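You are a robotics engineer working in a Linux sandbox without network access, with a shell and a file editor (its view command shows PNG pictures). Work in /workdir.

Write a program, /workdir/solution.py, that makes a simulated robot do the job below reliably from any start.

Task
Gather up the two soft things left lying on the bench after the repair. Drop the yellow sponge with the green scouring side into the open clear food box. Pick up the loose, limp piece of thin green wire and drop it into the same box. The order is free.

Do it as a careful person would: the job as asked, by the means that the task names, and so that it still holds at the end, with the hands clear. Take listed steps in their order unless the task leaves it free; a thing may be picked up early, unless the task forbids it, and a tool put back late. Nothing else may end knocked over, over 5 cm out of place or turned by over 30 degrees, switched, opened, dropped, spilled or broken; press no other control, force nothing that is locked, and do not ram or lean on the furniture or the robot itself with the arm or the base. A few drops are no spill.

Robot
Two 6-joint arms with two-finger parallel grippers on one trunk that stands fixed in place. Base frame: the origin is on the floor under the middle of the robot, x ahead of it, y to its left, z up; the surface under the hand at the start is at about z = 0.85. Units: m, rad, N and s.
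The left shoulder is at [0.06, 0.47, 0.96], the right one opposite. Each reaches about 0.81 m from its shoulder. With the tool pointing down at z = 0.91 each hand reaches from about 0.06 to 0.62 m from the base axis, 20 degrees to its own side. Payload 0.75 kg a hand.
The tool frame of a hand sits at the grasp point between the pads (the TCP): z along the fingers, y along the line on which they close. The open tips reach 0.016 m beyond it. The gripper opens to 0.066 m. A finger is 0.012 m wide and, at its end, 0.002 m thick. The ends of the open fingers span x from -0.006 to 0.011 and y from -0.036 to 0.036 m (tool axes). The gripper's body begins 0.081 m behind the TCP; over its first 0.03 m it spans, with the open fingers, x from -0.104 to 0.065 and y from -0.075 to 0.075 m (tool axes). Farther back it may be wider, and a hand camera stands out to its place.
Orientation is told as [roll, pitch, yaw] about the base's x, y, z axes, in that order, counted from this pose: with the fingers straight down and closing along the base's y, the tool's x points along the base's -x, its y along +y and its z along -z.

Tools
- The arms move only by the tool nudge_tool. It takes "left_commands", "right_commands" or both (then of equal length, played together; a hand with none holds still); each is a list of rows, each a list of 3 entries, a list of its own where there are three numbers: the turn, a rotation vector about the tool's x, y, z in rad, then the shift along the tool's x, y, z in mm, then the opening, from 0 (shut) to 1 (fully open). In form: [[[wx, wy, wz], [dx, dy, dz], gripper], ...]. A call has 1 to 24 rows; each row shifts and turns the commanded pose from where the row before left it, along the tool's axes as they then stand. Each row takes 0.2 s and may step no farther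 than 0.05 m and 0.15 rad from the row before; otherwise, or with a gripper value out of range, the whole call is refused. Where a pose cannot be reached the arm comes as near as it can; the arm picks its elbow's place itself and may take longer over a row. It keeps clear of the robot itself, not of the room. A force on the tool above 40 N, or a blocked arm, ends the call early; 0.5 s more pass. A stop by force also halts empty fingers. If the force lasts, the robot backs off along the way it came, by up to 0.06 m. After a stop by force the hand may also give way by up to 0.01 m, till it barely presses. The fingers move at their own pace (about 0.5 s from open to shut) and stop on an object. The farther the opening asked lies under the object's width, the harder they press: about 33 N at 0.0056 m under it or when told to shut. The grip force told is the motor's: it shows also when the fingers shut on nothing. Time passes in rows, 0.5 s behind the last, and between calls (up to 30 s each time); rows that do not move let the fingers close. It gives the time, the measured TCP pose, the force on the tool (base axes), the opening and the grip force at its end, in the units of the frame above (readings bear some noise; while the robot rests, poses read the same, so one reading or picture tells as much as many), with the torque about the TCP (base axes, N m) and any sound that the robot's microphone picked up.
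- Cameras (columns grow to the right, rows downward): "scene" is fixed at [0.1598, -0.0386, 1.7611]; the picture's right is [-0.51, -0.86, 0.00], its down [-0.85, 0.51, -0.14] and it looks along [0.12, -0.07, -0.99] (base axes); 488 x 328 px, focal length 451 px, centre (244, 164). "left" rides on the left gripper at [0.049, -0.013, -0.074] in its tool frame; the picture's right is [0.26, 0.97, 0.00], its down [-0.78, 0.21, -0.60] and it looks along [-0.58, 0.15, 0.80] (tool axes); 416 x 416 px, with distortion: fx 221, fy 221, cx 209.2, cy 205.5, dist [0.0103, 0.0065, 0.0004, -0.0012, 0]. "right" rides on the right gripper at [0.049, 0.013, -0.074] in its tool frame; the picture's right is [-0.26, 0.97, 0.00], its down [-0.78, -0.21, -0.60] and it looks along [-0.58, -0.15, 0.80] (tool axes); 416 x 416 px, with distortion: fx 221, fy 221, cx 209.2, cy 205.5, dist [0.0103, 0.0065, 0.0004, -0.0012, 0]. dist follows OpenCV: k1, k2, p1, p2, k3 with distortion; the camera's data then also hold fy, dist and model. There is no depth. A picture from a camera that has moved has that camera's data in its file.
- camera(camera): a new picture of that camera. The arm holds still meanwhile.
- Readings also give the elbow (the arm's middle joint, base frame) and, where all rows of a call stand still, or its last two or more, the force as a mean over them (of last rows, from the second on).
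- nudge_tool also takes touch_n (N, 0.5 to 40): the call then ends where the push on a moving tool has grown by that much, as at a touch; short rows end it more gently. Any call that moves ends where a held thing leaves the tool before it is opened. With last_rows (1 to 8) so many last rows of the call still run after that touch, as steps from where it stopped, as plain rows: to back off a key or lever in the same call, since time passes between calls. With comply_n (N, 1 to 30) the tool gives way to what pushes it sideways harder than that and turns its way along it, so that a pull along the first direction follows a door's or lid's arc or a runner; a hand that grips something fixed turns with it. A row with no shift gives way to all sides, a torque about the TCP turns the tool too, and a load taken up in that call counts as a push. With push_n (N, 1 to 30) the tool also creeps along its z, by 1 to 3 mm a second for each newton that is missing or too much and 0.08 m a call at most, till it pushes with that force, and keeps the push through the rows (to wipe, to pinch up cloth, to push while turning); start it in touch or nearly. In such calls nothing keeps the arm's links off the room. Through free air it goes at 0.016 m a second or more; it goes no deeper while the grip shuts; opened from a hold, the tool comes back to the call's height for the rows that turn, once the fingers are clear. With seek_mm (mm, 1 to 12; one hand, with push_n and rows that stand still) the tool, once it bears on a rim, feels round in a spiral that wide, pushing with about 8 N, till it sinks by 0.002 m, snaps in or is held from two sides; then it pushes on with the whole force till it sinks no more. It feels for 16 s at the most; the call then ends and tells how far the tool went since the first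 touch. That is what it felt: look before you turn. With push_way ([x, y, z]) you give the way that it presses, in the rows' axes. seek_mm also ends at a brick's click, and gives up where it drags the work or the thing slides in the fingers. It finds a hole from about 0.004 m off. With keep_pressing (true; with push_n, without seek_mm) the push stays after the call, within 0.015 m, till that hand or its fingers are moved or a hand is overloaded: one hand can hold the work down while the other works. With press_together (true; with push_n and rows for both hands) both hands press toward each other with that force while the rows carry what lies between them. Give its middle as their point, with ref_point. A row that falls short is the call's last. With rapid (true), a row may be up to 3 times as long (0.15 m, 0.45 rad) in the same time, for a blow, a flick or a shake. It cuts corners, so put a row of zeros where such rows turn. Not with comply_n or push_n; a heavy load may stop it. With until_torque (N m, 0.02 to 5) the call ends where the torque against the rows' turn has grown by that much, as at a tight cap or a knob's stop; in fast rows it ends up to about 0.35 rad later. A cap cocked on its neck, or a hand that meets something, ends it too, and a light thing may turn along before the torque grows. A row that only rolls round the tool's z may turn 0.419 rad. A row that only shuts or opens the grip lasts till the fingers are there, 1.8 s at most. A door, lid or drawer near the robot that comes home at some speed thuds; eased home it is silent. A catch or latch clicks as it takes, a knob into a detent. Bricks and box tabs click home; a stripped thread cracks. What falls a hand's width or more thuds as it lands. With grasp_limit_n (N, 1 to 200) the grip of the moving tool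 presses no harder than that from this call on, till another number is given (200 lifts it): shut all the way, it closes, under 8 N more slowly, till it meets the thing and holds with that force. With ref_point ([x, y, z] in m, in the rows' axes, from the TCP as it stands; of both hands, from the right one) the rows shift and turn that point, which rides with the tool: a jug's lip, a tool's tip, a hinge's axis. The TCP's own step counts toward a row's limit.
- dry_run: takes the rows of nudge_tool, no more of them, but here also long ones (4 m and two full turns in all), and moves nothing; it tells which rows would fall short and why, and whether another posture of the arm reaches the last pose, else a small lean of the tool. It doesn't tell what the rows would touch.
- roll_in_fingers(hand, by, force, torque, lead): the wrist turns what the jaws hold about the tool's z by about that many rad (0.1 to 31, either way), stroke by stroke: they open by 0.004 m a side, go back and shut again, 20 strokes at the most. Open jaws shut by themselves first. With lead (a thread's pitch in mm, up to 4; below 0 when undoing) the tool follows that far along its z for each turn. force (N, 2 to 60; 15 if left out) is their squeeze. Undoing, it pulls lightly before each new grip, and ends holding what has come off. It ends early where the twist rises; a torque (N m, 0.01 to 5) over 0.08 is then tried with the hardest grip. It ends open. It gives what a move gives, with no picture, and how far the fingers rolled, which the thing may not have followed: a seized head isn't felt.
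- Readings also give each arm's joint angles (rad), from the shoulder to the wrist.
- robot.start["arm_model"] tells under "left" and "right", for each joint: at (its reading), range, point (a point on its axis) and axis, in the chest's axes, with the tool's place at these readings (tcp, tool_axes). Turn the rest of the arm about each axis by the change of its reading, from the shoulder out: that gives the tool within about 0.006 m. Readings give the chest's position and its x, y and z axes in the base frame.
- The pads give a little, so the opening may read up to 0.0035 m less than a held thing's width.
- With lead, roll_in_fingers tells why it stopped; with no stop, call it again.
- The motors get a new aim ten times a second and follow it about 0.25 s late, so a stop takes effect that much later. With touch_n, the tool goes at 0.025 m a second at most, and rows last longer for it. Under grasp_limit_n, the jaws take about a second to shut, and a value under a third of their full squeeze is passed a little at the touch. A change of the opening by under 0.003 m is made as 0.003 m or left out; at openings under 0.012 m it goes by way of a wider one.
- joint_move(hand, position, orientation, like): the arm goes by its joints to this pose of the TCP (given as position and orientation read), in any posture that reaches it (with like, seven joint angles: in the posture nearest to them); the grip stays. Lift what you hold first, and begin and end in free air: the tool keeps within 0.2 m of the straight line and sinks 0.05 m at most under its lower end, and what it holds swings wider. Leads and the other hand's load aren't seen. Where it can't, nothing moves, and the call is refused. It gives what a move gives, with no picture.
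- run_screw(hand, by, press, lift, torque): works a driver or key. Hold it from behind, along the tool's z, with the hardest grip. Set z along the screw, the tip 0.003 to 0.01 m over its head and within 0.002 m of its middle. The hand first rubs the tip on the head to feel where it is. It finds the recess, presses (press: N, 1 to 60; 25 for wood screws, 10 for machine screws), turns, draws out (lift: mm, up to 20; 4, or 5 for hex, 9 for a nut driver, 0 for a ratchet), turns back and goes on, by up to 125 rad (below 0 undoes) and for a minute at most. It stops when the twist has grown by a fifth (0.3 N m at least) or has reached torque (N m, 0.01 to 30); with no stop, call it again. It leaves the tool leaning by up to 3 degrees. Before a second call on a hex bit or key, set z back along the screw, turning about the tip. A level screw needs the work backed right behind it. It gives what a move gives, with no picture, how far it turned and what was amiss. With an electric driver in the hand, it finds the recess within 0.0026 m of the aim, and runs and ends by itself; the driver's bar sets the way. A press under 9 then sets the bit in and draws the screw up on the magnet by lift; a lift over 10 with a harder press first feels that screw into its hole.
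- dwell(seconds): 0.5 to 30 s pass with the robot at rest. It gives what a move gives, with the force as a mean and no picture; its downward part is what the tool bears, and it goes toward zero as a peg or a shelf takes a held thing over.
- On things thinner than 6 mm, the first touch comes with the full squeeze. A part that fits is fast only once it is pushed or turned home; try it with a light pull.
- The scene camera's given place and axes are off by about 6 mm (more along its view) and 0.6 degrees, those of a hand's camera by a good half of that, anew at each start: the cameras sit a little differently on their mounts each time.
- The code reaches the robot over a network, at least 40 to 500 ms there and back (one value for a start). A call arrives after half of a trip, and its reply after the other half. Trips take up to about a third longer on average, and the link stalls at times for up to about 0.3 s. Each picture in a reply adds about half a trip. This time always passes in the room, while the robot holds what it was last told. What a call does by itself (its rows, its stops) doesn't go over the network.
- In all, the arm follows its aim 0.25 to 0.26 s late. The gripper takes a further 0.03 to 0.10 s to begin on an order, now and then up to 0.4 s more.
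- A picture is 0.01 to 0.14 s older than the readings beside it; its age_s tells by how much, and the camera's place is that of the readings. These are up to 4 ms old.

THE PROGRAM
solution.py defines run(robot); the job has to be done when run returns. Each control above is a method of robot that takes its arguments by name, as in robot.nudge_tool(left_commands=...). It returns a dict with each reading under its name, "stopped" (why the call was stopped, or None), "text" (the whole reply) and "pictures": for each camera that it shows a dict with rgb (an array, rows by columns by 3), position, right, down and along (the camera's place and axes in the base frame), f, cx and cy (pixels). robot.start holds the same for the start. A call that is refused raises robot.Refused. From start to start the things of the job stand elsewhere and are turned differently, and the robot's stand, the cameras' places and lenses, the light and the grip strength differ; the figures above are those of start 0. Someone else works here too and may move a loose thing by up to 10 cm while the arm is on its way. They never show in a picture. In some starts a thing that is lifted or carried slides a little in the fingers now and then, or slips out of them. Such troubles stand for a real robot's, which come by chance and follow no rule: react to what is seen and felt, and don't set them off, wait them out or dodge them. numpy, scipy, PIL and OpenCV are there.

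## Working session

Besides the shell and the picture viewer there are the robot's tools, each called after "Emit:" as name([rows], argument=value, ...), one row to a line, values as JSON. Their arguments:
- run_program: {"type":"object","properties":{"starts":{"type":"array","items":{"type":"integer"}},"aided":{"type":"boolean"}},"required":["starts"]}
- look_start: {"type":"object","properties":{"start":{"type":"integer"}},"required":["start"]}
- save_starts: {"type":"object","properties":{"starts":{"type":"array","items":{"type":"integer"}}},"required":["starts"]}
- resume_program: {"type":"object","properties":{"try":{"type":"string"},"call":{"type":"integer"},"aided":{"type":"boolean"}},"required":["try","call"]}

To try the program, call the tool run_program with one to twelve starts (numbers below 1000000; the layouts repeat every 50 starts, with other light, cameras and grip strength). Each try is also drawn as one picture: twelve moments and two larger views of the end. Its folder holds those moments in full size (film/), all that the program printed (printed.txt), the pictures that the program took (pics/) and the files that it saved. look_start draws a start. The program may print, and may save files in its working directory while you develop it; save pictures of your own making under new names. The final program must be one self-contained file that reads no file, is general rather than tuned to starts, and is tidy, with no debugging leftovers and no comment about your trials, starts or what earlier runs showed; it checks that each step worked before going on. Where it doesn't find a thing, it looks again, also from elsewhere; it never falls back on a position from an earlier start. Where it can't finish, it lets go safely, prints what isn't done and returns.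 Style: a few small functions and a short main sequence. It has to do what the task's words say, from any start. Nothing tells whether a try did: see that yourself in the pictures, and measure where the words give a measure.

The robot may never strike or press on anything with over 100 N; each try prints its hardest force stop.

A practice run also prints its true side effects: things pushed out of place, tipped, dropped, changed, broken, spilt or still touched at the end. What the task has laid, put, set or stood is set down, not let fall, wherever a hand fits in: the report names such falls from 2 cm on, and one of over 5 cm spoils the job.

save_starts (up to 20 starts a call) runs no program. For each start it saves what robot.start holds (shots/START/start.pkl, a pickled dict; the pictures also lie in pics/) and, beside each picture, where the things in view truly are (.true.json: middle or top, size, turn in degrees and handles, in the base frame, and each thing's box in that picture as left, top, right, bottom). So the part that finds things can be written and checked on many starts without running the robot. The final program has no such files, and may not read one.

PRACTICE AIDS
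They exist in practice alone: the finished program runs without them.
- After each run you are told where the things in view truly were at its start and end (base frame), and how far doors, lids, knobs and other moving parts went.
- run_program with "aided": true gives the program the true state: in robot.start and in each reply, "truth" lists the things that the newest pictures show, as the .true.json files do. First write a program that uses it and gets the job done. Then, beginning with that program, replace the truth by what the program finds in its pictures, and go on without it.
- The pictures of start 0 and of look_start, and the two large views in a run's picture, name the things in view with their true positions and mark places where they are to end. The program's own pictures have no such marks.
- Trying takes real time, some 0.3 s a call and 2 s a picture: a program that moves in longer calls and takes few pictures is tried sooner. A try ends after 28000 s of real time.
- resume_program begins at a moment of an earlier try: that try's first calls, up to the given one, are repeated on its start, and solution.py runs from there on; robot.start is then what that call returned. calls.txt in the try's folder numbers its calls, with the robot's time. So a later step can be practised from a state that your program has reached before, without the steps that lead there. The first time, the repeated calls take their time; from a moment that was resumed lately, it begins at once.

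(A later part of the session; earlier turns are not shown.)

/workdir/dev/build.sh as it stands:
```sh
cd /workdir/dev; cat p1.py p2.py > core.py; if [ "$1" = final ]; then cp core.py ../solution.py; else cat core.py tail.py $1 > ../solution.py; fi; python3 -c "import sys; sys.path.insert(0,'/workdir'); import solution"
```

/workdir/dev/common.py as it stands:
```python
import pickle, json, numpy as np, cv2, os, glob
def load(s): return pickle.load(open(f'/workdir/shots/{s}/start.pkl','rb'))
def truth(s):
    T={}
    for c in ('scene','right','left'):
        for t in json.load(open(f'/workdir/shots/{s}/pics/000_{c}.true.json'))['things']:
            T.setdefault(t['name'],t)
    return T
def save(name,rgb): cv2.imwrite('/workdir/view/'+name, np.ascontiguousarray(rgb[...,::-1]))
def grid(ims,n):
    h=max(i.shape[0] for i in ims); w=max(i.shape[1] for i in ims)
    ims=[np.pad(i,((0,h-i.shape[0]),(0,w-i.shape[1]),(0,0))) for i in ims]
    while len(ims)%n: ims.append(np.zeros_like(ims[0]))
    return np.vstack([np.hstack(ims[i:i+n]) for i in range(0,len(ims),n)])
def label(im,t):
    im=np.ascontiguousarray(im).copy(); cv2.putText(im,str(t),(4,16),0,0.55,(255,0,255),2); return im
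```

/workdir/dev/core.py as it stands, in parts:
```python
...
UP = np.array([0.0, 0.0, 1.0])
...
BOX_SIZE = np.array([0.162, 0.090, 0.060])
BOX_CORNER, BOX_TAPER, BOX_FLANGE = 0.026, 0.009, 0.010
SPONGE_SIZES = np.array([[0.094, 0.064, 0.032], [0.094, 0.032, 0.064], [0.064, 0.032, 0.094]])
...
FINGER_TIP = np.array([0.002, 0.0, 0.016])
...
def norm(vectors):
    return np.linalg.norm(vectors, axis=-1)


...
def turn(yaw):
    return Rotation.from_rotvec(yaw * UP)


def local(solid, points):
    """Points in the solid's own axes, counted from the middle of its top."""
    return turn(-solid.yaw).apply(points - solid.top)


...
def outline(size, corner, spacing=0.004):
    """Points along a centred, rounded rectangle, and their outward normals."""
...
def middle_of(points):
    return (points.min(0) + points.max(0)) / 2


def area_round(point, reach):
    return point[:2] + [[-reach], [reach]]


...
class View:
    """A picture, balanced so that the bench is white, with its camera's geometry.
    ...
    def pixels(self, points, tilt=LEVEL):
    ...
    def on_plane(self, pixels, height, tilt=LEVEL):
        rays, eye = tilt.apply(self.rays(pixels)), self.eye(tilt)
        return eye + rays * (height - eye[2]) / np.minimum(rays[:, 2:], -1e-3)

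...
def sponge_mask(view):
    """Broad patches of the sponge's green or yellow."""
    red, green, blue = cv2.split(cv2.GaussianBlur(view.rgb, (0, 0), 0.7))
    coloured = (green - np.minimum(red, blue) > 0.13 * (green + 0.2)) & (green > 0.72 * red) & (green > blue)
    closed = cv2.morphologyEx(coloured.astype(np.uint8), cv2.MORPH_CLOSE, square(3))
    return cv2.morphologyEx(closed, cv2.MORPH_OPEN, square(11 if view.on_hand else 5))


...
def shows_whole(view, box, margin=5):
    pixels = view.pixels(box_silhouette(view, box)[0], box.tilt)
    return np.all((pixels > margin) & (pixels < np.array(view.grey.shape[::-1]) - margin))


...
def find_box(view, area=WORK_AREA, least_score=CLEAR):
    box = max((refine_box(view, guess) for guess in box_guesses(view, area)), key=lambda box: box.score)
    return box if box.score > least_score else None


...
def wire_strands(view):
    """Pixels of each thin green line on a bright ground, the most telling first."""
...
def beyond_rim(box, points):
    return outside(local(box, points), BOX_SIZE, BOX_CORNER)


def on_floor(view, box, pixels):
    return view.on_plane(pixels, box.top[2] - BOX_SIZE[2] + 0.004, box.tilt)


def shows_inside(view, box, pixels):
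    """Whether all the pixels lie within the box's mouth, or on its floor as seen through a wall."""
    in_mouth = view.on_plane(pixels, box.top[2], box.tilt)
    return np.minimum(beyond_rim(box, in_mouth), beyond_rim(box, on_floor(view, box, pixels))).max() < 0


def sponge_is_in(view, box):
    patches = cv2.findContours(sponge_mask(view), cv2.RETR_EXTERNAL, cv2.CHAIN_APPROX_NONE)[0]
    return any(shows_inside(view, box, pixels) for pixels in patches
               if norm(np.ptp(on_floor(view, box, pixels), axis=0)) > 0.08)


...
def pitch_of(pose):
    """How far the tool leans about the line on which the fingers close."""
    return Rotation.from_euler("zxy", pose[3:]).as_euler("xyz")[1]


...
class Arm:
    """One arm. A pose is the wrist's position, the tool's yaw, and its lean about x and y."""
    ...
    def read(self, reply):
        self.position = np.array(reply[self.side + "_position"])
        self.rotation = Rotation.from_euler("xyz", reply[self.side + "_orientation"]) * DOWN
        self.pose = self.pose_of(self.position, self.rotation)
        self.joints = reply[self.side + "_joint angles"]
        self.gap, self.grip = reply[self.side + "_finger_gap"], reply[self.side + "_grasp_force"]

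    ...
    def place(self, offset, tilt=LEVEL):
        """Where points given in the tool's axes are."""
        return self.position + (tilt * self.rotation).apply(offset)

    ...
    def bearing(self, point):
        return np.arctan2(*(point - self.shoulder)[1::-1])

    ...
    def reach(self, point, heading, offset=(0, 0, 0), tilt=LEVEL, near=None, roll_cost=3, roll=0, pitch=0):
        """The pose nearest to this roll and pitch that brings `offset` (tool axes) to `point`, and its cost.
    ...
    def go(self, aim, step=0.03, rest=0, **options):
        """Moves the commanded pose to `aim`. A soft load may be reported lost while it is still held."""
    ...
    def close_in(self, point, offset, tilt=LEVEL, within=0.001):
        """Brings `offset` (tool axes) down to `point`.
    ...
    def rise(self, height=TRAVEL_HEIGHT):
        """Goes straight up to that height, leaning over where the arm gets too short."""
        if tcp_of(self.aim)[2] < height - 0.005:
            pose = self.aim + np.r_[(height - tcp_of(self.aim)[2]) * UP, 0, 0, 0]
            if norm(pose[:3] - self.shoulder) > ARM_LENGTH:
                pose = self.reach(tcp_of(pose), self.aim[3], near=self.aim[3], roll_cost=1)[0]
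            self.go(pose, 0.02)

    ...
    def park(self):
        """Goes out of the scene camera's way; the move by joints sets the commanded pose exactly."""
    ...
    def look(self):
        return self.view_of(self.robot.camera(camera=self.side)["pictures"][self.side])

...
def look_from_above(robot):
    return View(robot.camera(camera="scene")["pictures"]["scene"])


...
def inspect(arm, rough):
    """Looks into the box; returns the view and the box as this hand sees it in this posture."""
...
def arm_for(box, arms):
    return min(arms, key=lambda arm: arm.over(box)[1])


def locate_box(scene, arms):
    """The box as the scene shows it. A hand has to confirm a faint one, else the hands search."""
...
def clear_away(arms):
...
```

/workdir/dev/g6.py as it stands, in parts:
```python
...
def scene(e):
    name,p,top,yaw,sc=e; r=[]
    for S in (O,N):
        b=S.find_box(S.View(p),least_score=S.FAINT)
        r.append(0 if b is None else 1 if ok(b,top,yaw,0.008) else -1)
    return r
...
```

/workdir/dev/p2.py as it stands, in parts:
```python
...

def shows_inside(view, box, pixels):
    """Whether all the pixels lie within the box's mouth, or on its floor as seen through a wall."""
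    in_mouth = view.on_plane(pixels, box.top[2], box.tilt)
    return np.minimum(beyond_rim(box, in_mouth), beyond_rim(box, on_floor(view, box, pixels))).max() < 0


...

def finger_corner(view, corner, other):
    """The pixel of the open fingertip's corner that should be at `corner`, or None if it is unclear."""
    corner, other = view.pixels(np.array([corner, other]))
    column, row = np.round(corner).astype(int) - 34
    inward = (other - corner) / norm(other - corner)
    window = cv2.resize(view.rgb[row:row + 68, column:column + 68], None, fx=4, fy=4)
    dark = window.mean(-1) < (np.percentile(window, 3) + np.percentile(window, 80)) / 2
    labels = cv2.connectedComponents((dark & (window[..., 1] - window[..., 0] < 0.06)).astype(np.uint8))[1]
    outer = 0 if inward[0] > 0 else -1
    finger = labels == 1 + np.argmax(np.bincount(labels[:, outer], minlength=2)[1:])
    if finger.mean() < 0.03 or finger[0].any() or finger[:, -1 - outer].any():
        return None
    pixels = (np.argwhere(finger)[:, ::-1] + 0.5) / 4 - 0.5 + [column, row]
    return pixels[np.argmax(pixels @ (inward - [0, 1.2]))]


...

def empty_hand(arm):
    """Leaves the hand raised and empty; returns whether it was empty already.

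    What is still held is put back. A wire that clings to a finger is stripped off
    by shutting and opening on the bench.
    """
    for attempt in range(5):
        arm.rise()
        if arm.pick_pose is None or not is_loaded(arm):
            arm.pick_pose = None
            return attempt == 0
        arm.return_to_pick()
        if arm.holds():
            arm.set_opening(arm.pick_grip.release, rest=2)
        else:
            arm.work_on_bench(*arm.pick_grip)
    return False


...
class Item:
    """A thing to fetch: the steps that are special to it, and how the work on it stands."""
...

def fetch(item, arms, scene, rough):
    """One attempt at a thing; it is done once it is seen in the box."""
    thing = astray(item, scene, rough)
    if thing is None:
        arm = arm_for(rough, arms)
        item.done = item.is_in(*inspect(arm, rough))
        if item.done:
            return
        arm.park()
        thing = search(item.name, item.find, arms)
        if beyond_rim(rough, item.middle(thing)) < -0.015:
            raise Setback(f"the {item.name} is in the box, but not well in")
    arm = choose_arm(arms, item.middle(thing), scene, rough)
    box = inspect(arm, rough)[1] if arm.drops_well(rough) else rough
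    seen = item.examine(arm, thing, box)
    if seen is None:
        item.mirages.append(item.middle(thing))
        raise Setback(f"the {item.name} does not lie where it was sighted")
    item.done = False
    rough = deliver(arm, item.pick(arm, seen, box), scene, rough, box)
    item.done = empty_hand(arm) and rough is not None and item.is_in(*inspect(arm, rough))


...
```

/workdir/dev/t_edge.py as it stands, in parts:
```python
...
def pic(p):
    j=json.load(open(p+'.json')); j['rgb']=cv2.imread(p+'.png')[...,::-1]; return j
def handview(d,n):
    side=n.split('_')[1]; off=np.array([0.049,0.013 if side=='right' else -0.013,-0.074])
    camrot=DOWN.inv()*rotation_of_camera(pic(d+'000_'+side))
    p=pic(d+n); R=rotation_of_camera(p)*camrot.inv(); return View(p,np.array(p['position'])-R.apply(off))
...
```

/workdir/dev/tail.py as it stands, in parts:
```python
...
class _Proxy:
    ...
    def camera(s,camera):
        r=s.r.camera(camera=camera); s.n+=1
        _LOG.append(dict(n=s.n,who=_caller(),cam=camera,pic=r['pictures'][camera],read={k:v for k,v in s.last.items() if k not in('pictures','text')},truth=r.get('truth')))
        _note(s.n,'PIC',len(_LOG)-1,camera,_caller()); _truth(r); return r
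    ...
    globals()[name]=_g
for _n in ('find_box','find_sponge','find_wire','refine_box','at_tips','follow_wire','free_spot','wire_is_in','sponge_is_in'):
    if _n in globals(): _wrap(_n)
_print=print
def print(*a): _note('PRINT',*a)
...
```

```bash
cd /workdir/dev; cat > t_rim.py <<'E'
from t_edge import *
ims=[]
for d,n,top in [('040_start116','086_right',None),('066_start8030','084_right',None),('085_start9016','093_right',None),('085_start9016','100_left',None)]:
    d=f'/workdir/runs/{d}/pics/'
    b0=find_box(View(pic(d+'006_scene')))
    v=handview(d,n); b=find_box(v,area_round(b0.top,0.04))
    im=np.ascontiguousarray((v.rgb*200).clip(0,255).astype(np.uint8))
    if b:
        rim=turn(b.yaw).apply(outline(BOX_SIZE,BOX_CORNER)[0])+b.top
        for p in v.pixels(rim,b.tilt): cv2.circle(im,tuple(np.round(p).astype(int)),1,(255,0,0),-1)
        for c in cv2.findContours(sponge_mask(v), cv2.RETR_EXTERNAL, cv2.CHAIN_APPROX_NONE)[0]:
            m=v.on_plane(c,b.top[2],b.tilt); o=np.minimum(beyond_rim(b,m),beyond_rim(b,on_floor(v,b,c)))
            if len(c)>100 and o.min()<0: print(n,len(c),np.round(local(b,m.mean(0)),3),np.round(o.max(),4),np.round(local(b,m[np.argmax(o)]),3), sponge_is_in(v,b))
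    ims.append(im)
save('a.png',grid(ims,4))
E
python3 t_rim.py
```

```text
093_right 291 [-0.015 -0.001 -0.   ] 0.0206 [-0.096 -0.041  0.   ] False
100_left 304 [0.016 0.001 0.   ] 0.0059 [ 0.083 -0.034  0.   ] False
```

View /workdir/view/a.png

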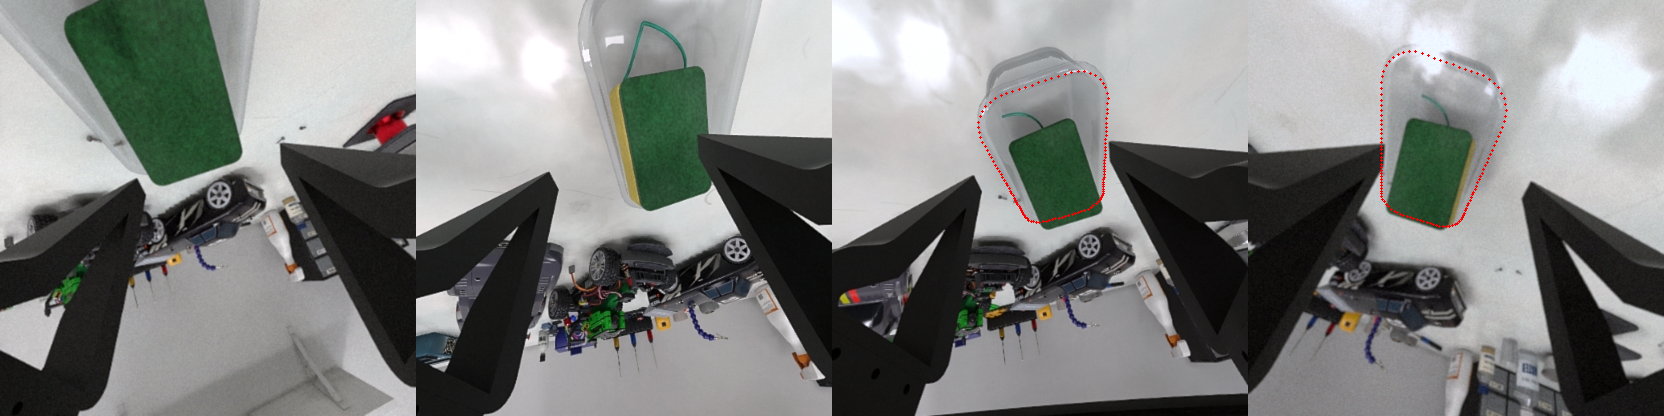

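```bash
cd /workdir/dev; sed -n 72,90p ../runs/040_start116/calls.txt | tr '\n' ';'; echo; sed -n 68,85p ../runs/066_start8030/calls.txt | tr '\n' ';'; echo
cat > x11.py <<'E'
def _arms(robot):
    st=robot.r.dwell(seconds=0.5)
    pics={s:robot.camera(camera=s)['pictures'][s] for s in('right','left')}
    robot.start=dict(st,pictures=pics)
    r,l=Arm(robot,'right'),Arm(robot,'left'); r.partner,l.partner=l,r
    return r,l
def _state(robot):
    T={t['name']:t for t in robot.r.camera(camera='scene')['truth']}
    s,b=T.get('sponge'),T.get('food box')
    return f"sponge {s and s['centre']} top {s and s.get('top_z')} box {b and (b['centre'],b['yaw'],b['tilt'])}"
def on_rim(view, box):
    for pixels in cv2.findContours(sponge_mask(view), cv2.RETR_EXTERNAL, cv2.CHAIN_APPROX_NONE)[0]:
        points = view.on_plane(pixels, box.top[2], box.tilt)
        if len(pixels)>100 and beyond_rim(box, middle_of(points)) < 0 and not shows_inside(view, box, pixels):
            return points[beyond_rim(box, points) > 0].mean(0)
def tuck_in(arm, box, ledge):
    inward = (box.top - ledge) / norm(box.top - ledge)
    arm.opening = 0
    arm.go(arm.reach(ledge + 0.06 * UP, arm.bearing(ledge), FINGER_TIP, box.tilt)[0], 0.02)
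    for way,h in PATH:
        arm.close_in(ledge + way*inward + h * UP, FINGER_TIP, box.tilt, 0.004)
        _print(np.round(local(box,arm.place(FINGER_TIP,box.tilt)),3), np.round(np.degrees(pitch_of(arm.pose))))
def _run(robot):
    arms=_arms(robot); clear_away(arms); _print(_state(robot))
    rough=locate_box(look_from_above(robot),arms); arm=arm_for(rough,arms)
    for _ in range(3):
        view,box=inspect(arm,rough); ledge=on_rim(view,box)
        _print(arm.side,'ledge',ledge is not None and np.round(local(box,ledge),3))
        if ledge is None: break
        tuck_in(arm,box,ledge); arm.look(); arm.rise(); arm.park(); _print(_state(robot))
PATH=[(0,0.03),(0.02,0.01),(0.045,-0.01)]
E
sh build.sh x11.py
```

```text
72 92.2 s camera;73 93.8 s nudge_tool;74 93.9 s camera;75 95.3 s nudge_tool;76 97.0 s nudge_tool;77 97.0 s camera;78 101.4 s nudge_tool;79 102.2 s joint_move;80 102.3 s camera;81 108.1 s nudge_tool;82 108.2 s camera;83 112.3 s nudge_tool;84 113.1 s joint_move;85 113.2 s camera;
68 105.0 s nudge_tool;69 105.3 s camera;70 107.3 s nudge_tool;71 107.5 s camera;72 109.5 s nudge_tool;73 109.8 s camera;74 114.6 s nudge_tool;75 115.6 s joint_move;76 115.9 s camera;77 121.7 s nudge_tool;78 122.0 s camera;79 126.5 s nudge_tool;80 127.5 s joint_move;81 127.8 s camera;
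```

Emit:
resume_program(try="085_start9016", call=80, aided=true)

```text
start 9016: the program ran to its end; ended at 126 s after 18 calls; force stops 1, the hardest at 40 N; side effects: none; picture: runs/089_start9016/film.png
truly, at the start (base frame, m): sponge middle [0.562, -0.335, 0.866]; food box middle [0.518, 0.024, 0.88], turned -172.0 degrees; green wire middle [0.563, -0.218, 0.851]
truly, at the end (base frame, m): sponge middle [0.503, 0.02, 0.878]; food box middle [0.492, 0.02, 0.88], turned -172.0 degrees; green wire middle [0.482, 0.015, 0.855]; pickup wheel middle [0.793, 0.106, 0.878], turned to -0.0 degrees (shut 0.0, open 360.0); front left wheel middle [0.737, -0.152, 0.88], turned to -0.0 degrees (shut 0.0, open 360.0); steering knuckle middle [0.818, -0.053, 0.881], turned to 0.0 degrees (shut 0.0, open 16.0); front right wheel middle [0.823, -0.048, 0.88], turned to 0.0 degrees (shut 0.0, open 360.0); model pickup middle [0.886, 0.078, 0.892], turned -53.0 degrees; pickup wheel middle [0.889, -0.02, 0.878], turned to -0.0 degrees (shut 0.0, open 360.0); rally car chassis middle [0.853, -0.16, 0.911], turned -39.0 degrees; pickup shell middle [0.901, 0.059, 0.906], turned -53.0 degrees; battery pack middle [0.873, -0.135, 0.871], turned 141.0 degrees; motor fan middle [0.878, -0.21, 0.895], turned to -0.0 degrees (shut 0.0, open 360.0); rear left wheel middle [0.876, -0.266, 0.88], turned to -0.0 degrees (shut 0.0, open 360.0); car stand middle [0.74, 0.43, 0.876], turned 0.0 degrees
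truly, parts that move: front left wheel turns from 0 (shut) to 360 (open) degrees: -0 at the start, -0 to -0 on the way, -0 at the end; servo lead turns from 0 (shut) to 50 (open) degrees: -0 at the start, -0 to -0 on the way, -0 at the end; throttle slider slides from 0 (shut) to 40 (open) mm: -0 at the start, -0 to -0 on the way, -0 at the end; pickup wheel turns from 0 (shut) to 360 (open) degrees: -0 at the start, -0 to -0 on the way, -0 at the end; steering knuckle turns from 0 (shut) to 16 (open) degrees: 0 at the start, 0 to 0 on the way, 0 at the end; front right wheel turns from 0 (shut) to 360 (open) degrees: 0 at the start, 0 to 0 on the way, 0 at the end; pickup wheel turns from 0 (shut) to 360 (open) degrees: -0 at the start, -0 to -0 on the way, -0 at the end; pickup wheel turns from 0 (shut) to 360 (open) degrees: -0 at the start, -0 to -0 on the way, -0 at the end
sponge [0.541, 0.029, 0.897] top 0.939 box ([0.518, 0.024, 0.88], -171.0, 0)
left ledge [0.089 0.003 0.   ]
[0.09  0.002 0.03 ] -46.0
[0.072 0.003 0.009] -42.0
se Setback(trouble)
<run_path>.Setback: stopped in row 2 (left hand): the force on the tool passed its limit at 40 N (the readings are from after the stop); the commanded pose is now the measured one
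```

```bash
cd /workdir; cat runs/089_start9016/notes.txt | cut -c1-220 | tail -32; ls runs/089_start9016/film
```

```text
      TRUE sponge (0.529, 0.028, 0.89) 0.927
      TRUE food box (0.514, 0.025, 0.88) -172.0 0
      TRUE green wire (0.511, 0.021, 0.855) 0.855
14 t124.4 l close_in<tuck_in [573.6  27.2 928.9] [-10 -39 -33] Fz 18.5 gap 0.0 25.4  
      TRUE sponge (0.513, 0.024, 0.89) 0.927
      TRUE food box (0.498, 0.021, 0.88) -172.0 0
      TRUE green wire (0.494, 0.017, 0.855) 0.855
15 t125.6 l close_in<tuck_in [569.5  27.  928.7] [-13 -38 -31] Fz 26.2 gap 0.0 25.9  
      TRUE sponge (0.508, 0.023, 0.89) 0.926
      TRUE food box (0.493, 0.02, 0.88) -172.0 0
      TRUE green wire (0.488, 0.016, 0.855) 0.856
16 t126.4 l close_in<tuck_in [567.9  25.5 929.8] [-14 -38 -31] Fz -0.4 gap 0.0 0.0 stopped in row 2 (left hand): the force on the tool passed its limit at 40 N (the readings are from after the stop); the commanded pose i
      TRUE sponge (0.503, 0.02, 0.879) 0.904
      TRUE food box (0.492, 0.02, 0.88) -172.0 0
      TRUE green wire (0.482, 0.015, 0.855) 0.855
Traceback (most recent call last):
  File "solution.py", line 1055, in run
    try: _run(_Proxy(robot))
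         ~~~~^^^^^^^^^^^^^^^
  File "solution.py", line 1087, in _run
    tuck_in(arm,box,ledge); arm.look(); arm.rise(); arm.park(); _print(_state(robot))
    ~~~~~~~^^^^^^^^^^^^^^^
  File "solution.py", line 1078, in tuck_in
    arm.close_in(ledge + way*inward + h * UP, FINGER_TIP, box.tilt, 0.004)
    ~~~~~~~~~~~~^^^^^^^^^^^^^^^^^^^^^^^^^^^^^^^^^^^^^^^^^^^^^^^^^^^^^^^^^^
  File "solution.py", line 538, in close_in
    self.go(self.aim + [0, 0, sink, 0, y / HAND_LENGTH, -x / HAND_LENGTH], 0.012)
    ~~~~~~~^^^^^^^^^^^^^^^^^^^^^^^^^^^^^^^^^^^^^^^^^^^^^^^^^^^^^^^^^^^^^^^^^^^^^^
  File "solution.py", line 526, in go
    raise Setback(trouble)
<run_path>.Setback: stopped in row 2 (left hand): the force on the tool passed its limit at 40 N (the readings are from after the stop); the commanded pose is now the measured one

00_92s.png
01_98s.png
02_98s.png
03_105s.png
04_107s.png
05_107s.png
06_107s.png
07_113s.png
08_119s.png
09_126s.png
10_126s.png
11_126s.png
```

View /workdir/runs/089_start9016/film.png

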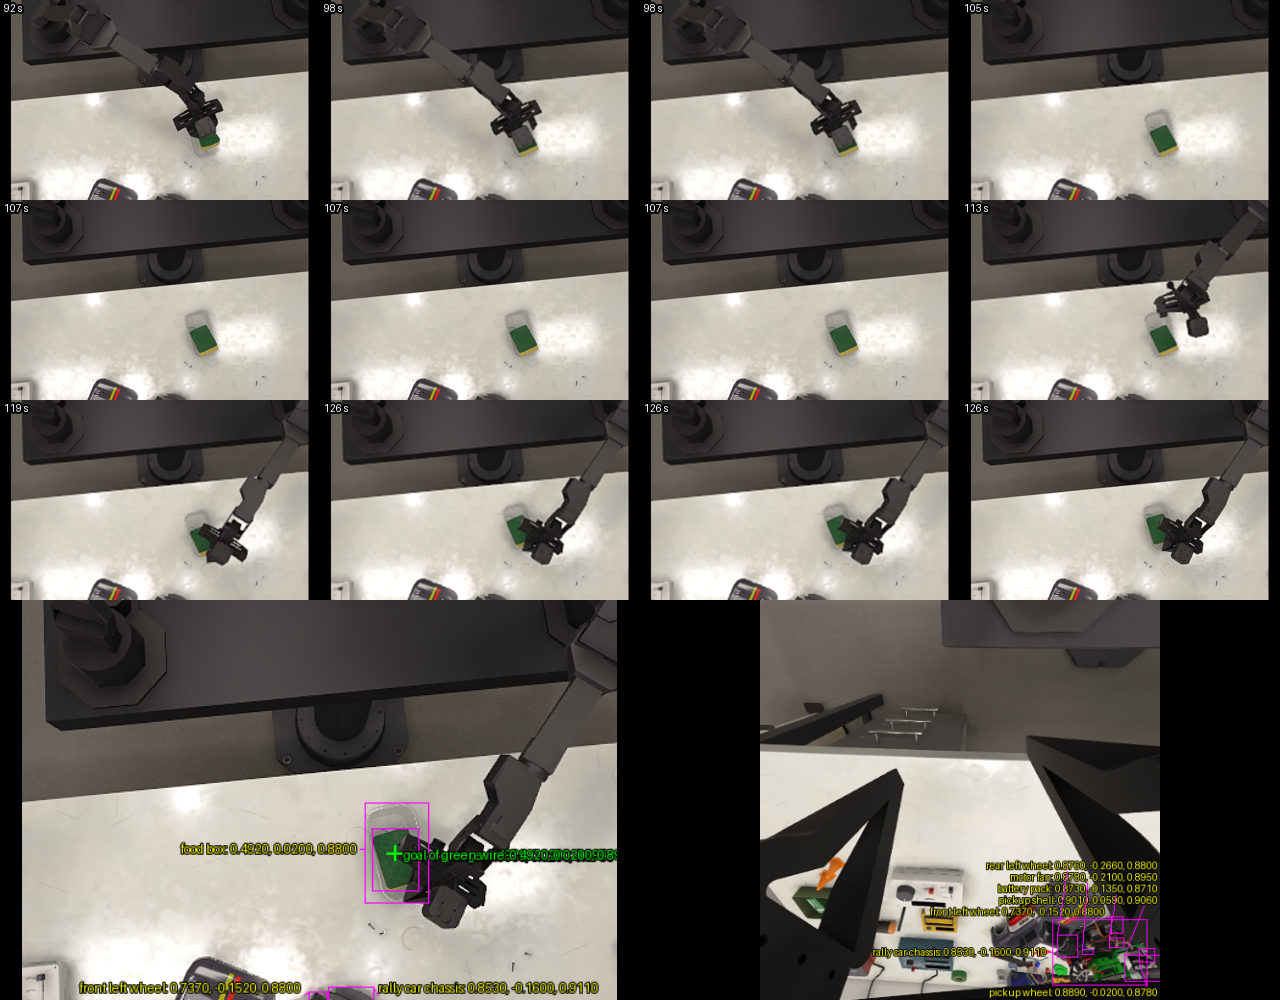

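```bash
cd /workdir; cat runs/089_start9016/notes.txt | cut -c1-160 | grep -v wire | sed -n 8,36p
```

```text
5 PIC 3 left look_at<inspect
     find_box None
6 t114.4 l look_at<inspect [ 438.    44.  1001.9] [-9 -9  8] Fz -7.6 gap 0.0661 0.0  
7 PIC 4 left look_at<inspect
     find_box top[523  13 907] yaw186.6 tilt[-4.1 -0.4] h60 s0.52
8 t118.3 l tuck_in [599.9  33.2 970.1] [  5 -44 -42] Fz 0.2 gap 0.0 25.6  
9 t119.2 l close_in<tuck_in [603.5  30.9 961.1] [  5 -46 -43] Fz 5.5 gap 0.0 26.2  
10 t120.0 l close_in<tuck_in [603.2  31.6 952. ] [  5 -46 -43] Fz 2.3 gap 0.0 25.6  
11 t120.7 l close_in<tuck_in [603.6  31.9 948.9] [  5 -46 -43] Fz 5.7 gap 0.0 26.2  
12 t122.1 l close_in<tuck_in [591.3  30.2 928.6] [ -1 -43 -39] Fz 5.9 gap 0.0 25.7  
      TRUE sponge (0.533, 0.027, 0.89) 0.927
      TRUE food box (0.518, 0.024, 0.881) -171.0 0
13 t123.0 l close_in<tuck_in [587.6  30.7 928.9] [ -2 -42 -38] Fz 6.4 gap 0.0 26.0  
      TRUE sponge (0.529, 0.028, 0.89) 0.927
      TRUE food box (0.514, 0.025, 0.88) -172.0 0
14 t124.4 l close_in<tuck_in [573.6  27.2 928.9] [-10 -39 -33] Fz 18.5 gap 0.0 25.4  
      TRUE sponge (0.513, 0.024, 0.89) 0.927
      TRUE food box (0.498, 0.021, 0.88) -172.0 0
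15 t125.6 l close_in<tuck_in [569.5  27.  928.7] [-13 -38 -31] Fz 26.2 gap 0.0 25.9  
      TRUE sponge (0.508, 0.023, 0.89) 0.926
      TRUE food box (0.493, 0.02, 0.88) -172.0 0
16 t126.4 l close_in<tuck_in [567.9  25.5 929.8] [-14 -38 -31] Fz -0.4 gap 0.0 0.0 stopped in row 2 (left hand): the force on the tool passed its limit at 40 N 
      TRUE sponge (0.503, 0.02, 0.879) 0.904
      TRUE food box (0.492, 0.02, 0.88) -172.0 0
Traceback (most recent call last):
  File "solution.py", line 1055, in run
    try: _run(_Proxy(robot))
         ~~~~^^^^^^^^^^^^^^^
  File "solution.py", line 1087, in _run
```

```bash
cd /workdir/dev; sed -i 's/^PATH=.*/PATH=[(0,0.035),(0.025,0.02),(0.05,0.015),(0.055,-0.005)]/' x11.py
python3 - <<'E'
s=open('/workdir/dev/x11.py').read()
s=s.replace("np.round(np.degrees(pitch_of(arm.pose))))","np.round(np.degrees(pitch_of(arm.pose))),arm.robot.last[arm.side+'_ft_force'][2],_TR.get('sponge'),_TR.get('food box')[0])")
open('/workdir/dev/x11.py','w').write(s)
E
sh build.sh x11.py
```

```text
(no output)
```

Emit:
resume_program(try="085_start9016", call=80, aided=true)

```text
start 9016: the program ran to its end; ended at 135 s after 23 calls; force stops 0; side effects: none; picture: runs/090_start9016/film.png
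truly, at the start (base frame, m): sponge middle [0.562, -0.335, 0.866]; food box middle [0.518, 0.024, 0.88], turned -172.0 degrees; green wire middle [0.563, -0.218, 0.851]
truly, at the end (base frame, m): sponge middle [0.528, 0.025, 0.872]; food box middle [0.518, 0.024, 0.88], turned -171.0 degrees; green wire middle [0.506, 0.021, 0.855]; pickup wheel middle [0.793, 0.106, 0.878], turned to -0.0 degrees (shut 0.0, open 360.0); front left wheel middle [0.737, -0.152, 0.88], turned to -0.0 degrees (shut 0.0, open 360.0); steering knuckle middle [0.818, -0.053, 0.881], turned to 0.0 degrees (shut 0.0, open 16.0); front right wheel middle [0.823, -0.048, 0.88], turned to 0.0 degrees (shut 0.0, open 360.0); model pickup middle [0.886, 0.078, 0.892], turned -53.0 degrees
truly, parts that move: front left wheel turns from 0 (shut) to 360 (open) degrees: -0 at the start, -0 to -0 on the way, -0 at the end; pickup wheel turns from 0 (shut) to 360 (open) degrees: -0 at the start, -0 to -0 on the way, -0 at the end; steering knuckle turns from 0 (shut) to 16 (open) degrees: 0 at the start, 0 to 0 on the way, 0 at the end; front right wheel turns from 0 (shut) to 360 (open) degrees: 0 at the start, 0 to 0 on the way, 0 at the end; pickup wheel turns from 0 (shut) to 360 (open) degrees: -0 at the start, -0 to -0 on the way, -0 at the end; pickup wheel turns from 0 (shut) to 360 (open) degrees: -0 at the start, -0 to -0 on the way, -0 at the end; motor fan turns from 0 (shut) to 360 (open) degrees: -0 at the start, -0 to -0 on the way, -0 at the end; rear left wheel turns from 0 (shut) to 360 (open) degrees: -0 at the start, -0 to -0 on the way, -0 at the end
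sponge [0.541, 0.029, 0.897] top 0.939 box ([0.518, 0.024, 0.88], -171.0, 0)
left ledge [0.087 0.001 0.   ]
[ 0.088 -0.     0.037] -45.0 6.0 ((0.541, 0.029, 0.897), None, 0.939, None) (0.518, 0.024, 0.88)
[0.062 0.    0.005] -39.0 2.6 ((0.528, 0.025, 0.872), None, 0.889, None) (0.518, 0.024, 0.88)
[ 0.038  0.003 -0.006] -33.0 -1.6 ((0.528, 0.025, 0.872), None, 0.889, None) (0.518, 0.024, 0.88)
[ 0.035  0.    -0.006] -32.0 1.3 ((0.528, 0.025, 0.872), None, 0.889, None) (0.518, 0.024, 0.88)
sponge [0.528, 0.025, 0.872] top 0.889 box ([0.518, 0.024, 0.88], -171.0, 0)
left ledge False
```

Emit:
resume_program(try="040_start116", call=79, aided=true)

```text
start 116: the program ran to its end; ended at 132 s after 22 calls; force stops 0; side effects: none; picture: runs/091_start116/film.png
truly, at the start (base frame, m): sponge middle [0.562, -0.335, 0.866]; food box middle [0.518, 0.024, 0.88], turned -172.0 degrees; green wire middle [0.563, -0.218, 0.851]
truly, at the end (base frame, m): sponge middle [0.529, 0.027, 0.881]; food box middle [0.518, 0.025, 0.88], turned -171.0 degrees; green wire middle [0.507, 0.016, 0.855]; M3 by 10 screw middle [0.613, -0.035, 0.852], turned 40.0 degrees; front left wheel middle [0.737, -0.152, 0.88], turned to -0.0 degrees (shut 0.0, open 360.0); pickup wheel middle [0.793, 0.106, 0.878], turned to -0.0 degrees (shut 0.0, open 360.0); suspension arm middle [0.764, -0.128, 0.874], turned to -0.0 degrees (shut 0.0, open 7.0); suspension arm middle [0.805, -0.079, 0.874], turned to -0.0 degrees (shut 0.0, open 7.0); steering knuckle middle [0.818, -0.053, 0.881], turned to 0.0 degrees (shut 0.0, open 16.0); front right wheel middle [0.823, -0.048, 0.88], turned to 0.0 degrees (shut 0.0, open 360.0); model pickup middle [0.886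, 0.078, 0.892], turned -53.0 degrees; pickup wheel middle [0.889, -0.02, 0.878], turned to -0.0 degrees (shut 0.0, open 360.0)
truly, parts that move: front left wheel turns from 0 (shut) to 360 (open) degrees: -0 at the start, -0 to -0 on the way, -0 at the end; suspension arm turns from 0 (shut) to 7 (open) degrees: -0 at the start, -0 to -0 on the way, -0 at the end; suspension arm turns from 0 (shut) to 7 (open) degrees: -0 at the start, -0 to -0 on the way, -0 at the end; pickup wheel turns from 0 (shut) to 360 (open) degrees: -0 at the start, -0 to -0 on the way, -0 at the end; steering knuckle turns from 0 (shut) to 16 (open) degrees: 0 at the start, 0 to 0 on the way, 0 at the end; front right wheel turns from 0 (shut) to 360 (open) degrees: 0 at the start, 0 to 0 on the way, 0 at the end; servo lead turns from 0 (shut) to 50 (open) degrees: -0 at the start, -0 to -0 on the way, -0 at the end; pickup wheel turns from 0 (shut) to 360 (open) degrees: -0 at the start, -0 to -0 on the way, -0 at the end
sponge [0.54, 0.03, 0.896] top 0.937 box ([0.518, 0.025, 0.88], -171.0, 0)
left ledge [ 0.081 -0.008  0.   ]
[ 0.082 -0.007  0.035] -42.0 -1.1 ((0.54, 0.03, 0.896), None, 0.937, None) (0.518, 0.025, 0.88)
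[ 0.057 -0.006  0.014] -35.0 2.9 ((0.531, 0.027, 0.887), None, 0.919, None) (0.518, 0.025, 0.88)
[ 0.035 -0.002  0.002] -29.0 2.8 ((0.53, 0.028, 0.885), None, 0.914, None) (0.518, 0.025, 0.88)
[ 0.027 -0.002 -0.005] -27.0 5.8 ((0.529, 0.027, 0.881), None, 0.908, None) (0.518, 0.025, 0.88)
sponge [0.529, 0.027, 0.881] top 0.906 box ([0.518, 0.025, 0.88], -171.0, 0)
left ledge False
```

Emit:
resume_program(try="066_start8030", call=75, aided=true)

```text
start 8030: the program ran to its end; ended at 125 s after 7 calls; force stops 0; side effects: none; picture: runs/092_start8030/film.png
truly, at the start (base frame, m): sponge middle [0.48, -0.333, 0.866]; food box middle [0.485, -0.004, 0.88], turned 11.0 degrees; green wire middle [0.563, -0.118, 0.851]
truly, at the end (base frame, m): sponge middle [0.498, 0.026, 0.895]; food box middle [0.478, 0.026, 0.88], turned 7.0 degrees; green wire middle [0.452, 0.027, 0.856]; front left wheel middle [0.737, -0.052, 0.88], turned to -0.0 degrees (shut 0.0, open 360.0); suspension arm middle [0.764, -0.029, 0.874], turned to -0.0 degrees (shut 0.0, open 7.0); suspension arm middle [0.805, 0.021, 0.874], turned to -0.0 degrees (shut 0.0, open 7.0); steering knuckle middle [0.818, 0.047, 0.881], turned to 0.0 degrees (shut 0.0, open 16.0); front right wheel middle [0.823, 0.052, 0.88], turned to 0.0 degrees (shut 0.0, open 360.0); servo lead middle [0.801, -0.087, 0.891], turned to -0.0 degrees (shut 0.0, open 50.0); pickup wheel middle [0.793, 0.206, 0.878], turned to -0.0 degrees (shut 0.0, open 360.0); rally car chassis middle [0.853, -0.06, 0.911], turned -39.0 degrees
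truly, parts that move: front left wheel turns from 0 (shut) to 360 (open) degrees: -0 at the start, -0 to -0 on the way, -0 at the end; suspension arm turns from 0 (shut) to 7 (open) degrees: -0 at the start, -0 to -0 on the way, -0 at the end; servo lead turns from 0 (shut) to 50 (open) degrees: -0 at the start, -0 to -0 on the way, -0 at the end; servo lead turns from 0 (shut) to 50 (open) degrees: 0 at the start, 0 to 0 on the way, 0 at the end; suspension arm turns from 0 (shut) to 7 (open) degrees: -0 at the start, -0 to -0 on the way, -0 at the end; steering knuckle turns from 0 (shut) to 16 (open) degrees: 0 at the start, 0 to 0 on the way, 0 at the end; front right wheel turns from 0 (shut) to 360 (open) degrees: 0 at the start, 0 to 0 on the way, 0 at the end; pickup wheel turns from 0 (shut) to 360 (open) degrees: -0 at the start, -0 to -0 on the way, -0 at the end
sponge [0.498, 0.026, 0.895] top 0.935 box ([0.478, 0.026, 0.88], 7.0, 0)
left ledge False
```

```bash
cd /workdir/dev; cat > t_rim2.py <<'E'
from t_edge import *
from multiprocessing import Pool
def one(d):
    d+='/pics/'
    try:
        sc=sorted(glob.glob(d+'*scene.png'))[-1]; b0=find_box(View(pic(sc[:-4])),least_score=0.1)
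        if b0 is None: return
        for p in sorted(glob.glob(d+'*t.png'))[::-1][:4]:
            n=os.path.basename(p)[:-4]
            if n.startswith('000'): continue
            v=handview(d,n); b=find_box(v,area_round(b0.top,0.04))
            if not(b and shows_whole(v,b)): continue
            for c in cv2.findContours(sponge_mask(v), cv2.RETR_EXTERNAL, cv2.CHAIN_APPROX_NONE)[0]:
                m=v.on_plane(c,b.top[2],b.tilt); f=beyond_rim(b,on_floor(v,b,c))
                if norm(np.ptp(on_floor(v,b,c),axis=0))>0.08 and beyond_rim(b,middle_of(m))<0:
                    low=v.on_plane(c,b.top[2]-0.024,b.tilt)
                    return (d.split('/')[3],n,np.minimum(beyond_rim(b,m),f).max(),np.minimum(beyond_rim(b,low),f).max(),(v.rgb*200).clip(0,255).astype(np.uint8)[:280,70:350])
    except Exception as e: return None
if __name__=='__main__':
    runs=[d for d in sorted(glob.glob('/workdir/runs/0[4-8]*')) if len(glob.glob(d+'/pics/*.png'))>18]
    R=[r for r in Pool(8).map(one,runs) if r]
    R.sort(key=lambda r:-r[3]); print(len(runs),len(R))
    print(np.round(np.percentile([r[3]*1000 for r in R],[0,10,50,75,90,95]),1))
    save('a.png',grid([label(cv2.resize(r[4],(210,210)),f'{r[0][:3]}/{r[0][9:]} {r[2]*1000:.0f} {r[3]*1000:.0f}') for r in R[:24]],6))
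E
nproc; time OMP_NUM_THREADS=1 python3 t_rim2.py
```

```text
2
221 184
[-18.  -13.1 -11.8 -11.  -10.4  -9. ]
real	3m29.866s
user	6m11.459s
sys	0m39.397s
```

View /workdir/view/a.png

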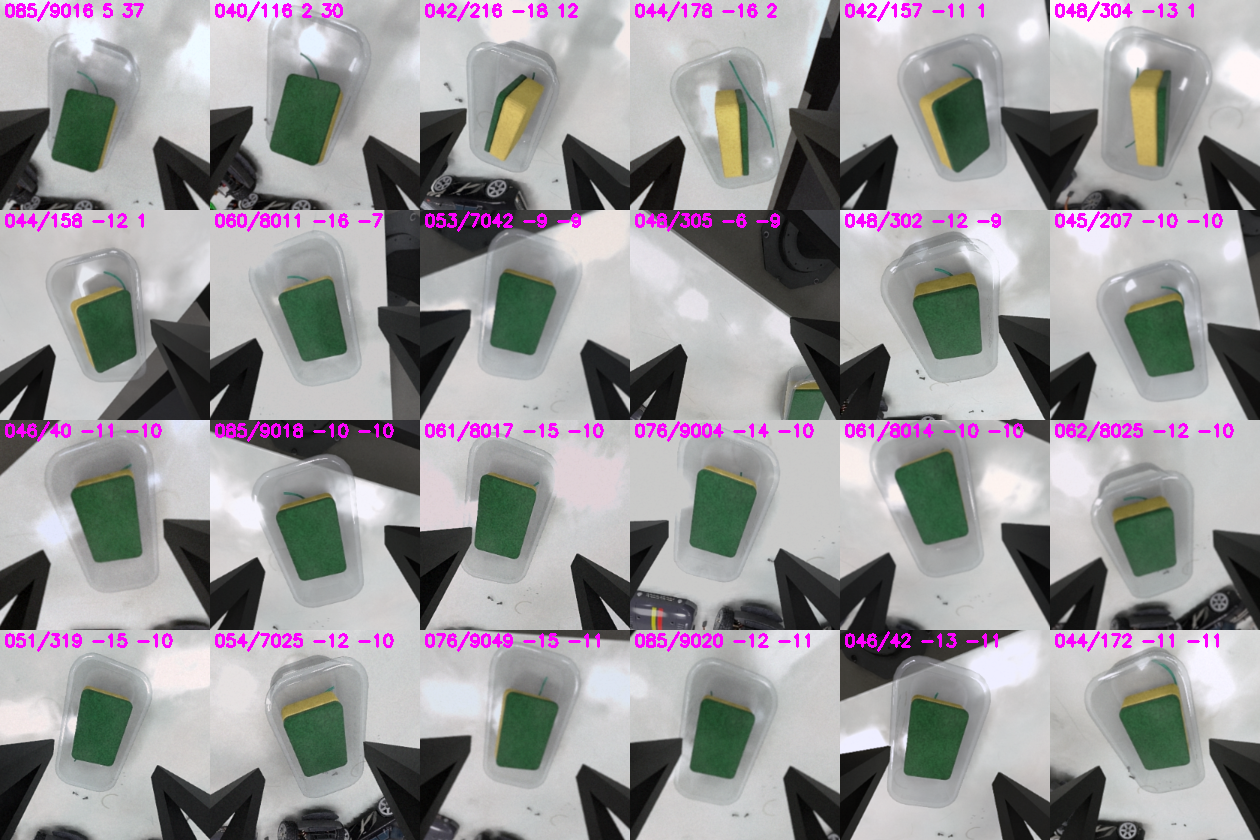

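```bash
cd /workdir/dev; cp p2.py p2_076.py; python3 - <<'E'
s=open('p2.py').read()
old=s[s.index('def shows_inside'):s.index('def finger_corner')]
new='''def beyond_walls(view, box, pixels, depth=0.0):
    """How far the pixels lie outside the box at this depth; its floor may also show through a wall."""
    level = view.on_plane(pixels, box.top[2] - depth, box.tilt)
    return np.minimum(beyond_rim(box, level), beyond_rim(box, on_floor(view, box, pixels)))


def sponge_outlines(view, box):
    patches = cv2.findContours(sponge_mask(view), cv2.RETR_EXTERNAL, cv2.CHAIN_APPROX_NONE)[0]
    return [pixels for pixels in patches if norm(np.ptp(on_floor(view, box, pixels), axis=0)) > 0.08]


def sponge_is_in(view, box):
    return any(beyond_walls(view, box, pixels).max() < 0 for pixels in sponge_outlines(view, box))


def wire_is_in(view, box):
    return any(beyond_walls(view, box, pixels).max() < 0 for pixels in wire_strands(view)
               if np.median(beyond_rim(box, on_floor(view, box, pixels))) < -0.011)


def snag_of(view, box):
    """The place where the sponge has caught on the rim instead of sinking into the box, or None."""
    for pixels in sponge_outlines(view, box):
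        in_mouth = view.on_plane(pixels, box.top[2], box.tilt)
        proud = beyond_walls(view, box, pixels, BOX_SIZE[2] - SPONGE_SIZES[0, 2]) > 0
        if proud.any() and beyond_rim(box, middle_of(in_mouth)) < 0:
            return in_mouth[proud].mean(0)
    return None


'''
s=s.replace(old,new)
old='def empty_hand(arm):'
new='''def tuck_in(arm, box, snag):
    """Strokes the sponge off the rim, inward and down, with the shut fingertips."""
    inward = (box.top - snag) / norm(box.top - snag)
    arm.opening = 0
    for way, height in ((0, 0.06), (0, 0.035), (0.025, 0.015), (0.045, -0.01)):
        pose = arm.reach(snag + way * inward + height * UP, arm.bearing(snag), FINGER_TIP, box.tilt)[0]
        arm.go(arm.aim + pose - arm.pose, 0.012)


def empty_hand(arm):'''
s=s.replace(old,new)
old='''def fetch(item, arms, scene, rough):'''
new='''def recheck(item, arm, rough):
    """Whether the thing is in the box, once a sponge that has caught on the rim is tucked in."""
    view, box = inspect(arm, rough)
    snag = snag_of(view, box)
    if snag is not None:
        tuck_in(arm, box, snag)
        view, box = inspect(arm, rough)
    return item.is_in(view, box)


def fetch(item, arms, scene, rough):'''
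s=s.replace(old,new)
s=s.replace('''        item.done = item.is_in(*inspect(arm, rough))
        if item.done:''','''        item.done = recheck(item, arm, rough)
        if item.done:''')
open('p2.py','w').write(s)
t=open('tail.py').read()
t=t.replace("'wire_is_in','sponge_is_in')","'wire_is_in','sponge_is_in','snag_of')")
open('tail.py','w').write(t)
E
cat > x12.py <<'E'
def _arms(robot):
    st=robot.r.dwell(seconds=0.5)
    pics={s:robot.camera(camera=s)['pictures'][s] for s in('right','left')}
    robot.start=dict(st,pictures=pics)
    r,l=Arm(robot,'right'),Arm(robot,'left'); r.partner,l.partner=l,r
    return r,l
def _state(robot):
    T={t['name']:t for t in robot.r.camera(camera='scene')['truth']}
    s,b=T.get('sponge'),T.get('food box')
    return f"sponge {s and s['centre']} top {s and s.get('top_z')} box {b and (b['centre'],b['yaw'],b['tilt'])}"
def _run(robot):
    arms=_arms(robot); clear_away(arms); _print(_state(robot))
    item=Item("sponge", find_sponge, lambda sponge: sponge.top, examine_sponge, pick_sponge, sponge_is_in)
    for _ in range(2):
        rough=locate_box(look_from_above(robot),arms); arm=arm_for(rough,arms)
        _print(recheck(item,arm,rough)); arm.park(); _print(_state(robot))
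    _print('\n'.join(l[:110] for l in _TXT if 'tuck_in' in l or 'snag' in l))
E
sh build.sh x12.py; tail -3 ../runs/048_start304/calls.txt ../runs/042_start157/calls.txt
```

```text
tail: option used in invalid context -- 3
```

Emit:
resume_program(try="085_start9016", call=80, aided=true)

```text
start 9016: the program ran to its end; ended at 145 s after 29 calls; force stops 0; side effects: none; picture: runs/093_start9016/film.png
truly, at the start (base frame, m): sponge middle [0.562, -0.335, 0.866]; food box middle [0.518, 0.024, 0.88], turned -172.0 degrees; green wire middle [0.563, -0.218, 0.851]
truly, at the end (base frame, m): sponge middle [0.528, 0.025, 0.872]; food box middle [0.518, 0.024, 0.88], turned -171.0 degrees; green wire middle [0.503, 0.021, 0.855]
truly, parts that move: front left wheel turns from 0 (shut) to 360 (open) degrees: -0 at the start, -0 to -0 on the way, -0 at the end; pickup wheel turns from 0 (shut) to 360 (open) degrees: -0 at the start, -0 to -0 on the way, -0 at the end; steering knuckle turns from 0 (shut) to 16 (open) degrees: 0 at the start, 0 to 0 on the way, 0 at the end; front right wheel turns from 0 (shut) to 360 (open) degrees: 0 at the start, 0 to 0 on the way, 0 at the end; pickup wheel turns from 0 (shut) to 360 (open) degrees: -0 at the start, -0 to -0 on the way, -0 at the end; pickup wheel turns from 0 (shut) to 360 (open) degrees: -0 at the start, -0 to -0 on the way, -0 at the end; motor fan turns from 0 (shut) to 360 (open) degrees: -0 at the start, -0 to -0 on the way, -0 at the end; rear left wheel turns from 0 (shut) to 360 (open) degrees: -0 at the start, -0 to -0 on the way, -0 at the end
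sponge [0.541, 0.029, 0.897] top 0.939 box ([0.518, 0.024, 0.88], -171.0, 0)
True
sponge [0.528, 0.025, 0.872] top 0.889 box ([0.518, 0.024, 0.88], -171.0, 0)
True
sponge [0.528, 0.025, 0.872] top 0.889 box ([0.518, 0.024, 0.88], -171.0, 0)
     snag_of [588.5  30.4 909.3]
12 t122.0 l tuck_in<recheck [580.7  35.1 979.6] [ -1 -40 -40] Fz -0.8 gap 0.0 26.0  
13 t123.2 l tuck_in<recheck [584.6  35.7 961.6] [  0 -39 -40] Fz 4.8 gap 0.0 26.1  
14 t124.6 l tuck_in<recheck [562.1  34.9 939.7] [ -1 -33 -39] Fz 3.9 gap 0.0 26.0  
15 t126.0 l tuck_in<recheck [537.9  31.7 912.5] [  0 -26 -40] Fz -2.0 gap 0.0 25.5  
     snag_of None
```

Emit:
resume_program(try="066_start8030", call=75, aided=true)

```text
start 8030: the program ran to its end; ended at 156 s after 23 calls; force stops 0; side effects: none; picture: runs/094_start8030/film.png
truly, at the start (base frame, m): sponge middle [0.48, -0.333, 0.866]; food box middle [0.485, -0.004, 0.88], turned 11.0 degrees; green wire middle [0.563, -0.118, 0.851]
truly, at the end (base frame, m): sponge middle [0.488, 0.027, 0.871]; food box middle [0.478, 0.026, 0.88], turned 7.0 degrees; green wire middle [0.438, 0.027, 0.856]
truly, parts that move: front left wheel turns from 0 (shut) to 360 (open) degrees: -0 at the start, -0 to -0 on the way, -0 at the end; suspension arm turns from 0 (shut) to 7 (open) degrees: -0 at the start, -0 to -0 on the way, -0 at the end; suspension arm turns from 0 (shut) to 7 (open) degrees: -0 at the start, -0 to -0 on the way, -0 at the end; steering knuckle turns from 0 (shut) to 16 (open) degrees: 0 at the start, 0 to 0 on the way, 0 at the end; front right wheel turns from 0 (shut) to 360 (open) degrees: 0 at the start, 0 to 0 on the way, 0 at the end; pickup wheel turns from 0 (shut)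 to 360 (open) degrees: -0 at the start, -0 to -0 on the way, -0 at the end; servo lead turns from 0 (shut) to 50 (open) degrees: -0 at the start, -0 to -0 on the way, -0 at the end; pickup wheel turns from 0 (shut) to 360 (open) degrees: -0 at the start, -0 to -0 on the way, -0 at the end
sponge [0.498, 0.026, 0.895] top 0.935 box ([0.478, 0.026, 0.88], 7.0, 0)
True
sponge [0.488, 0.027, 0.871] top 0.888 box ([0.478, 0.026, 0.88], 7.0, 0)
True
sponge [0.488, 0.027, 0.871] top 0.888 box ([0.478, 0.026, 0.88], 7.0, 0)
     snag_of [547.7   7.7 908.4]
6 t128.6 l tuck_in<recheck [540.8  12.  985.4] [  8 -35 -48] Fz 1.3 gap 0.0 15.2  
7 t130.1 l tuck_in<recheck [543.2  13.  961.6] [  8 -34 -49] Fz 7.7 gap 0.0 15.1  
8 t131.7 l tuck_in<recheck [520.8  13.6 936.8] [  7 -28 -47] Fz 2.2 gap 0.0 15.2  
9 t133.3 l tuck_in<recheck [499.  16. 911.] [  7 -21 -46] Fz -2.2 gap 0.0 15.3  
     snag_of None
```

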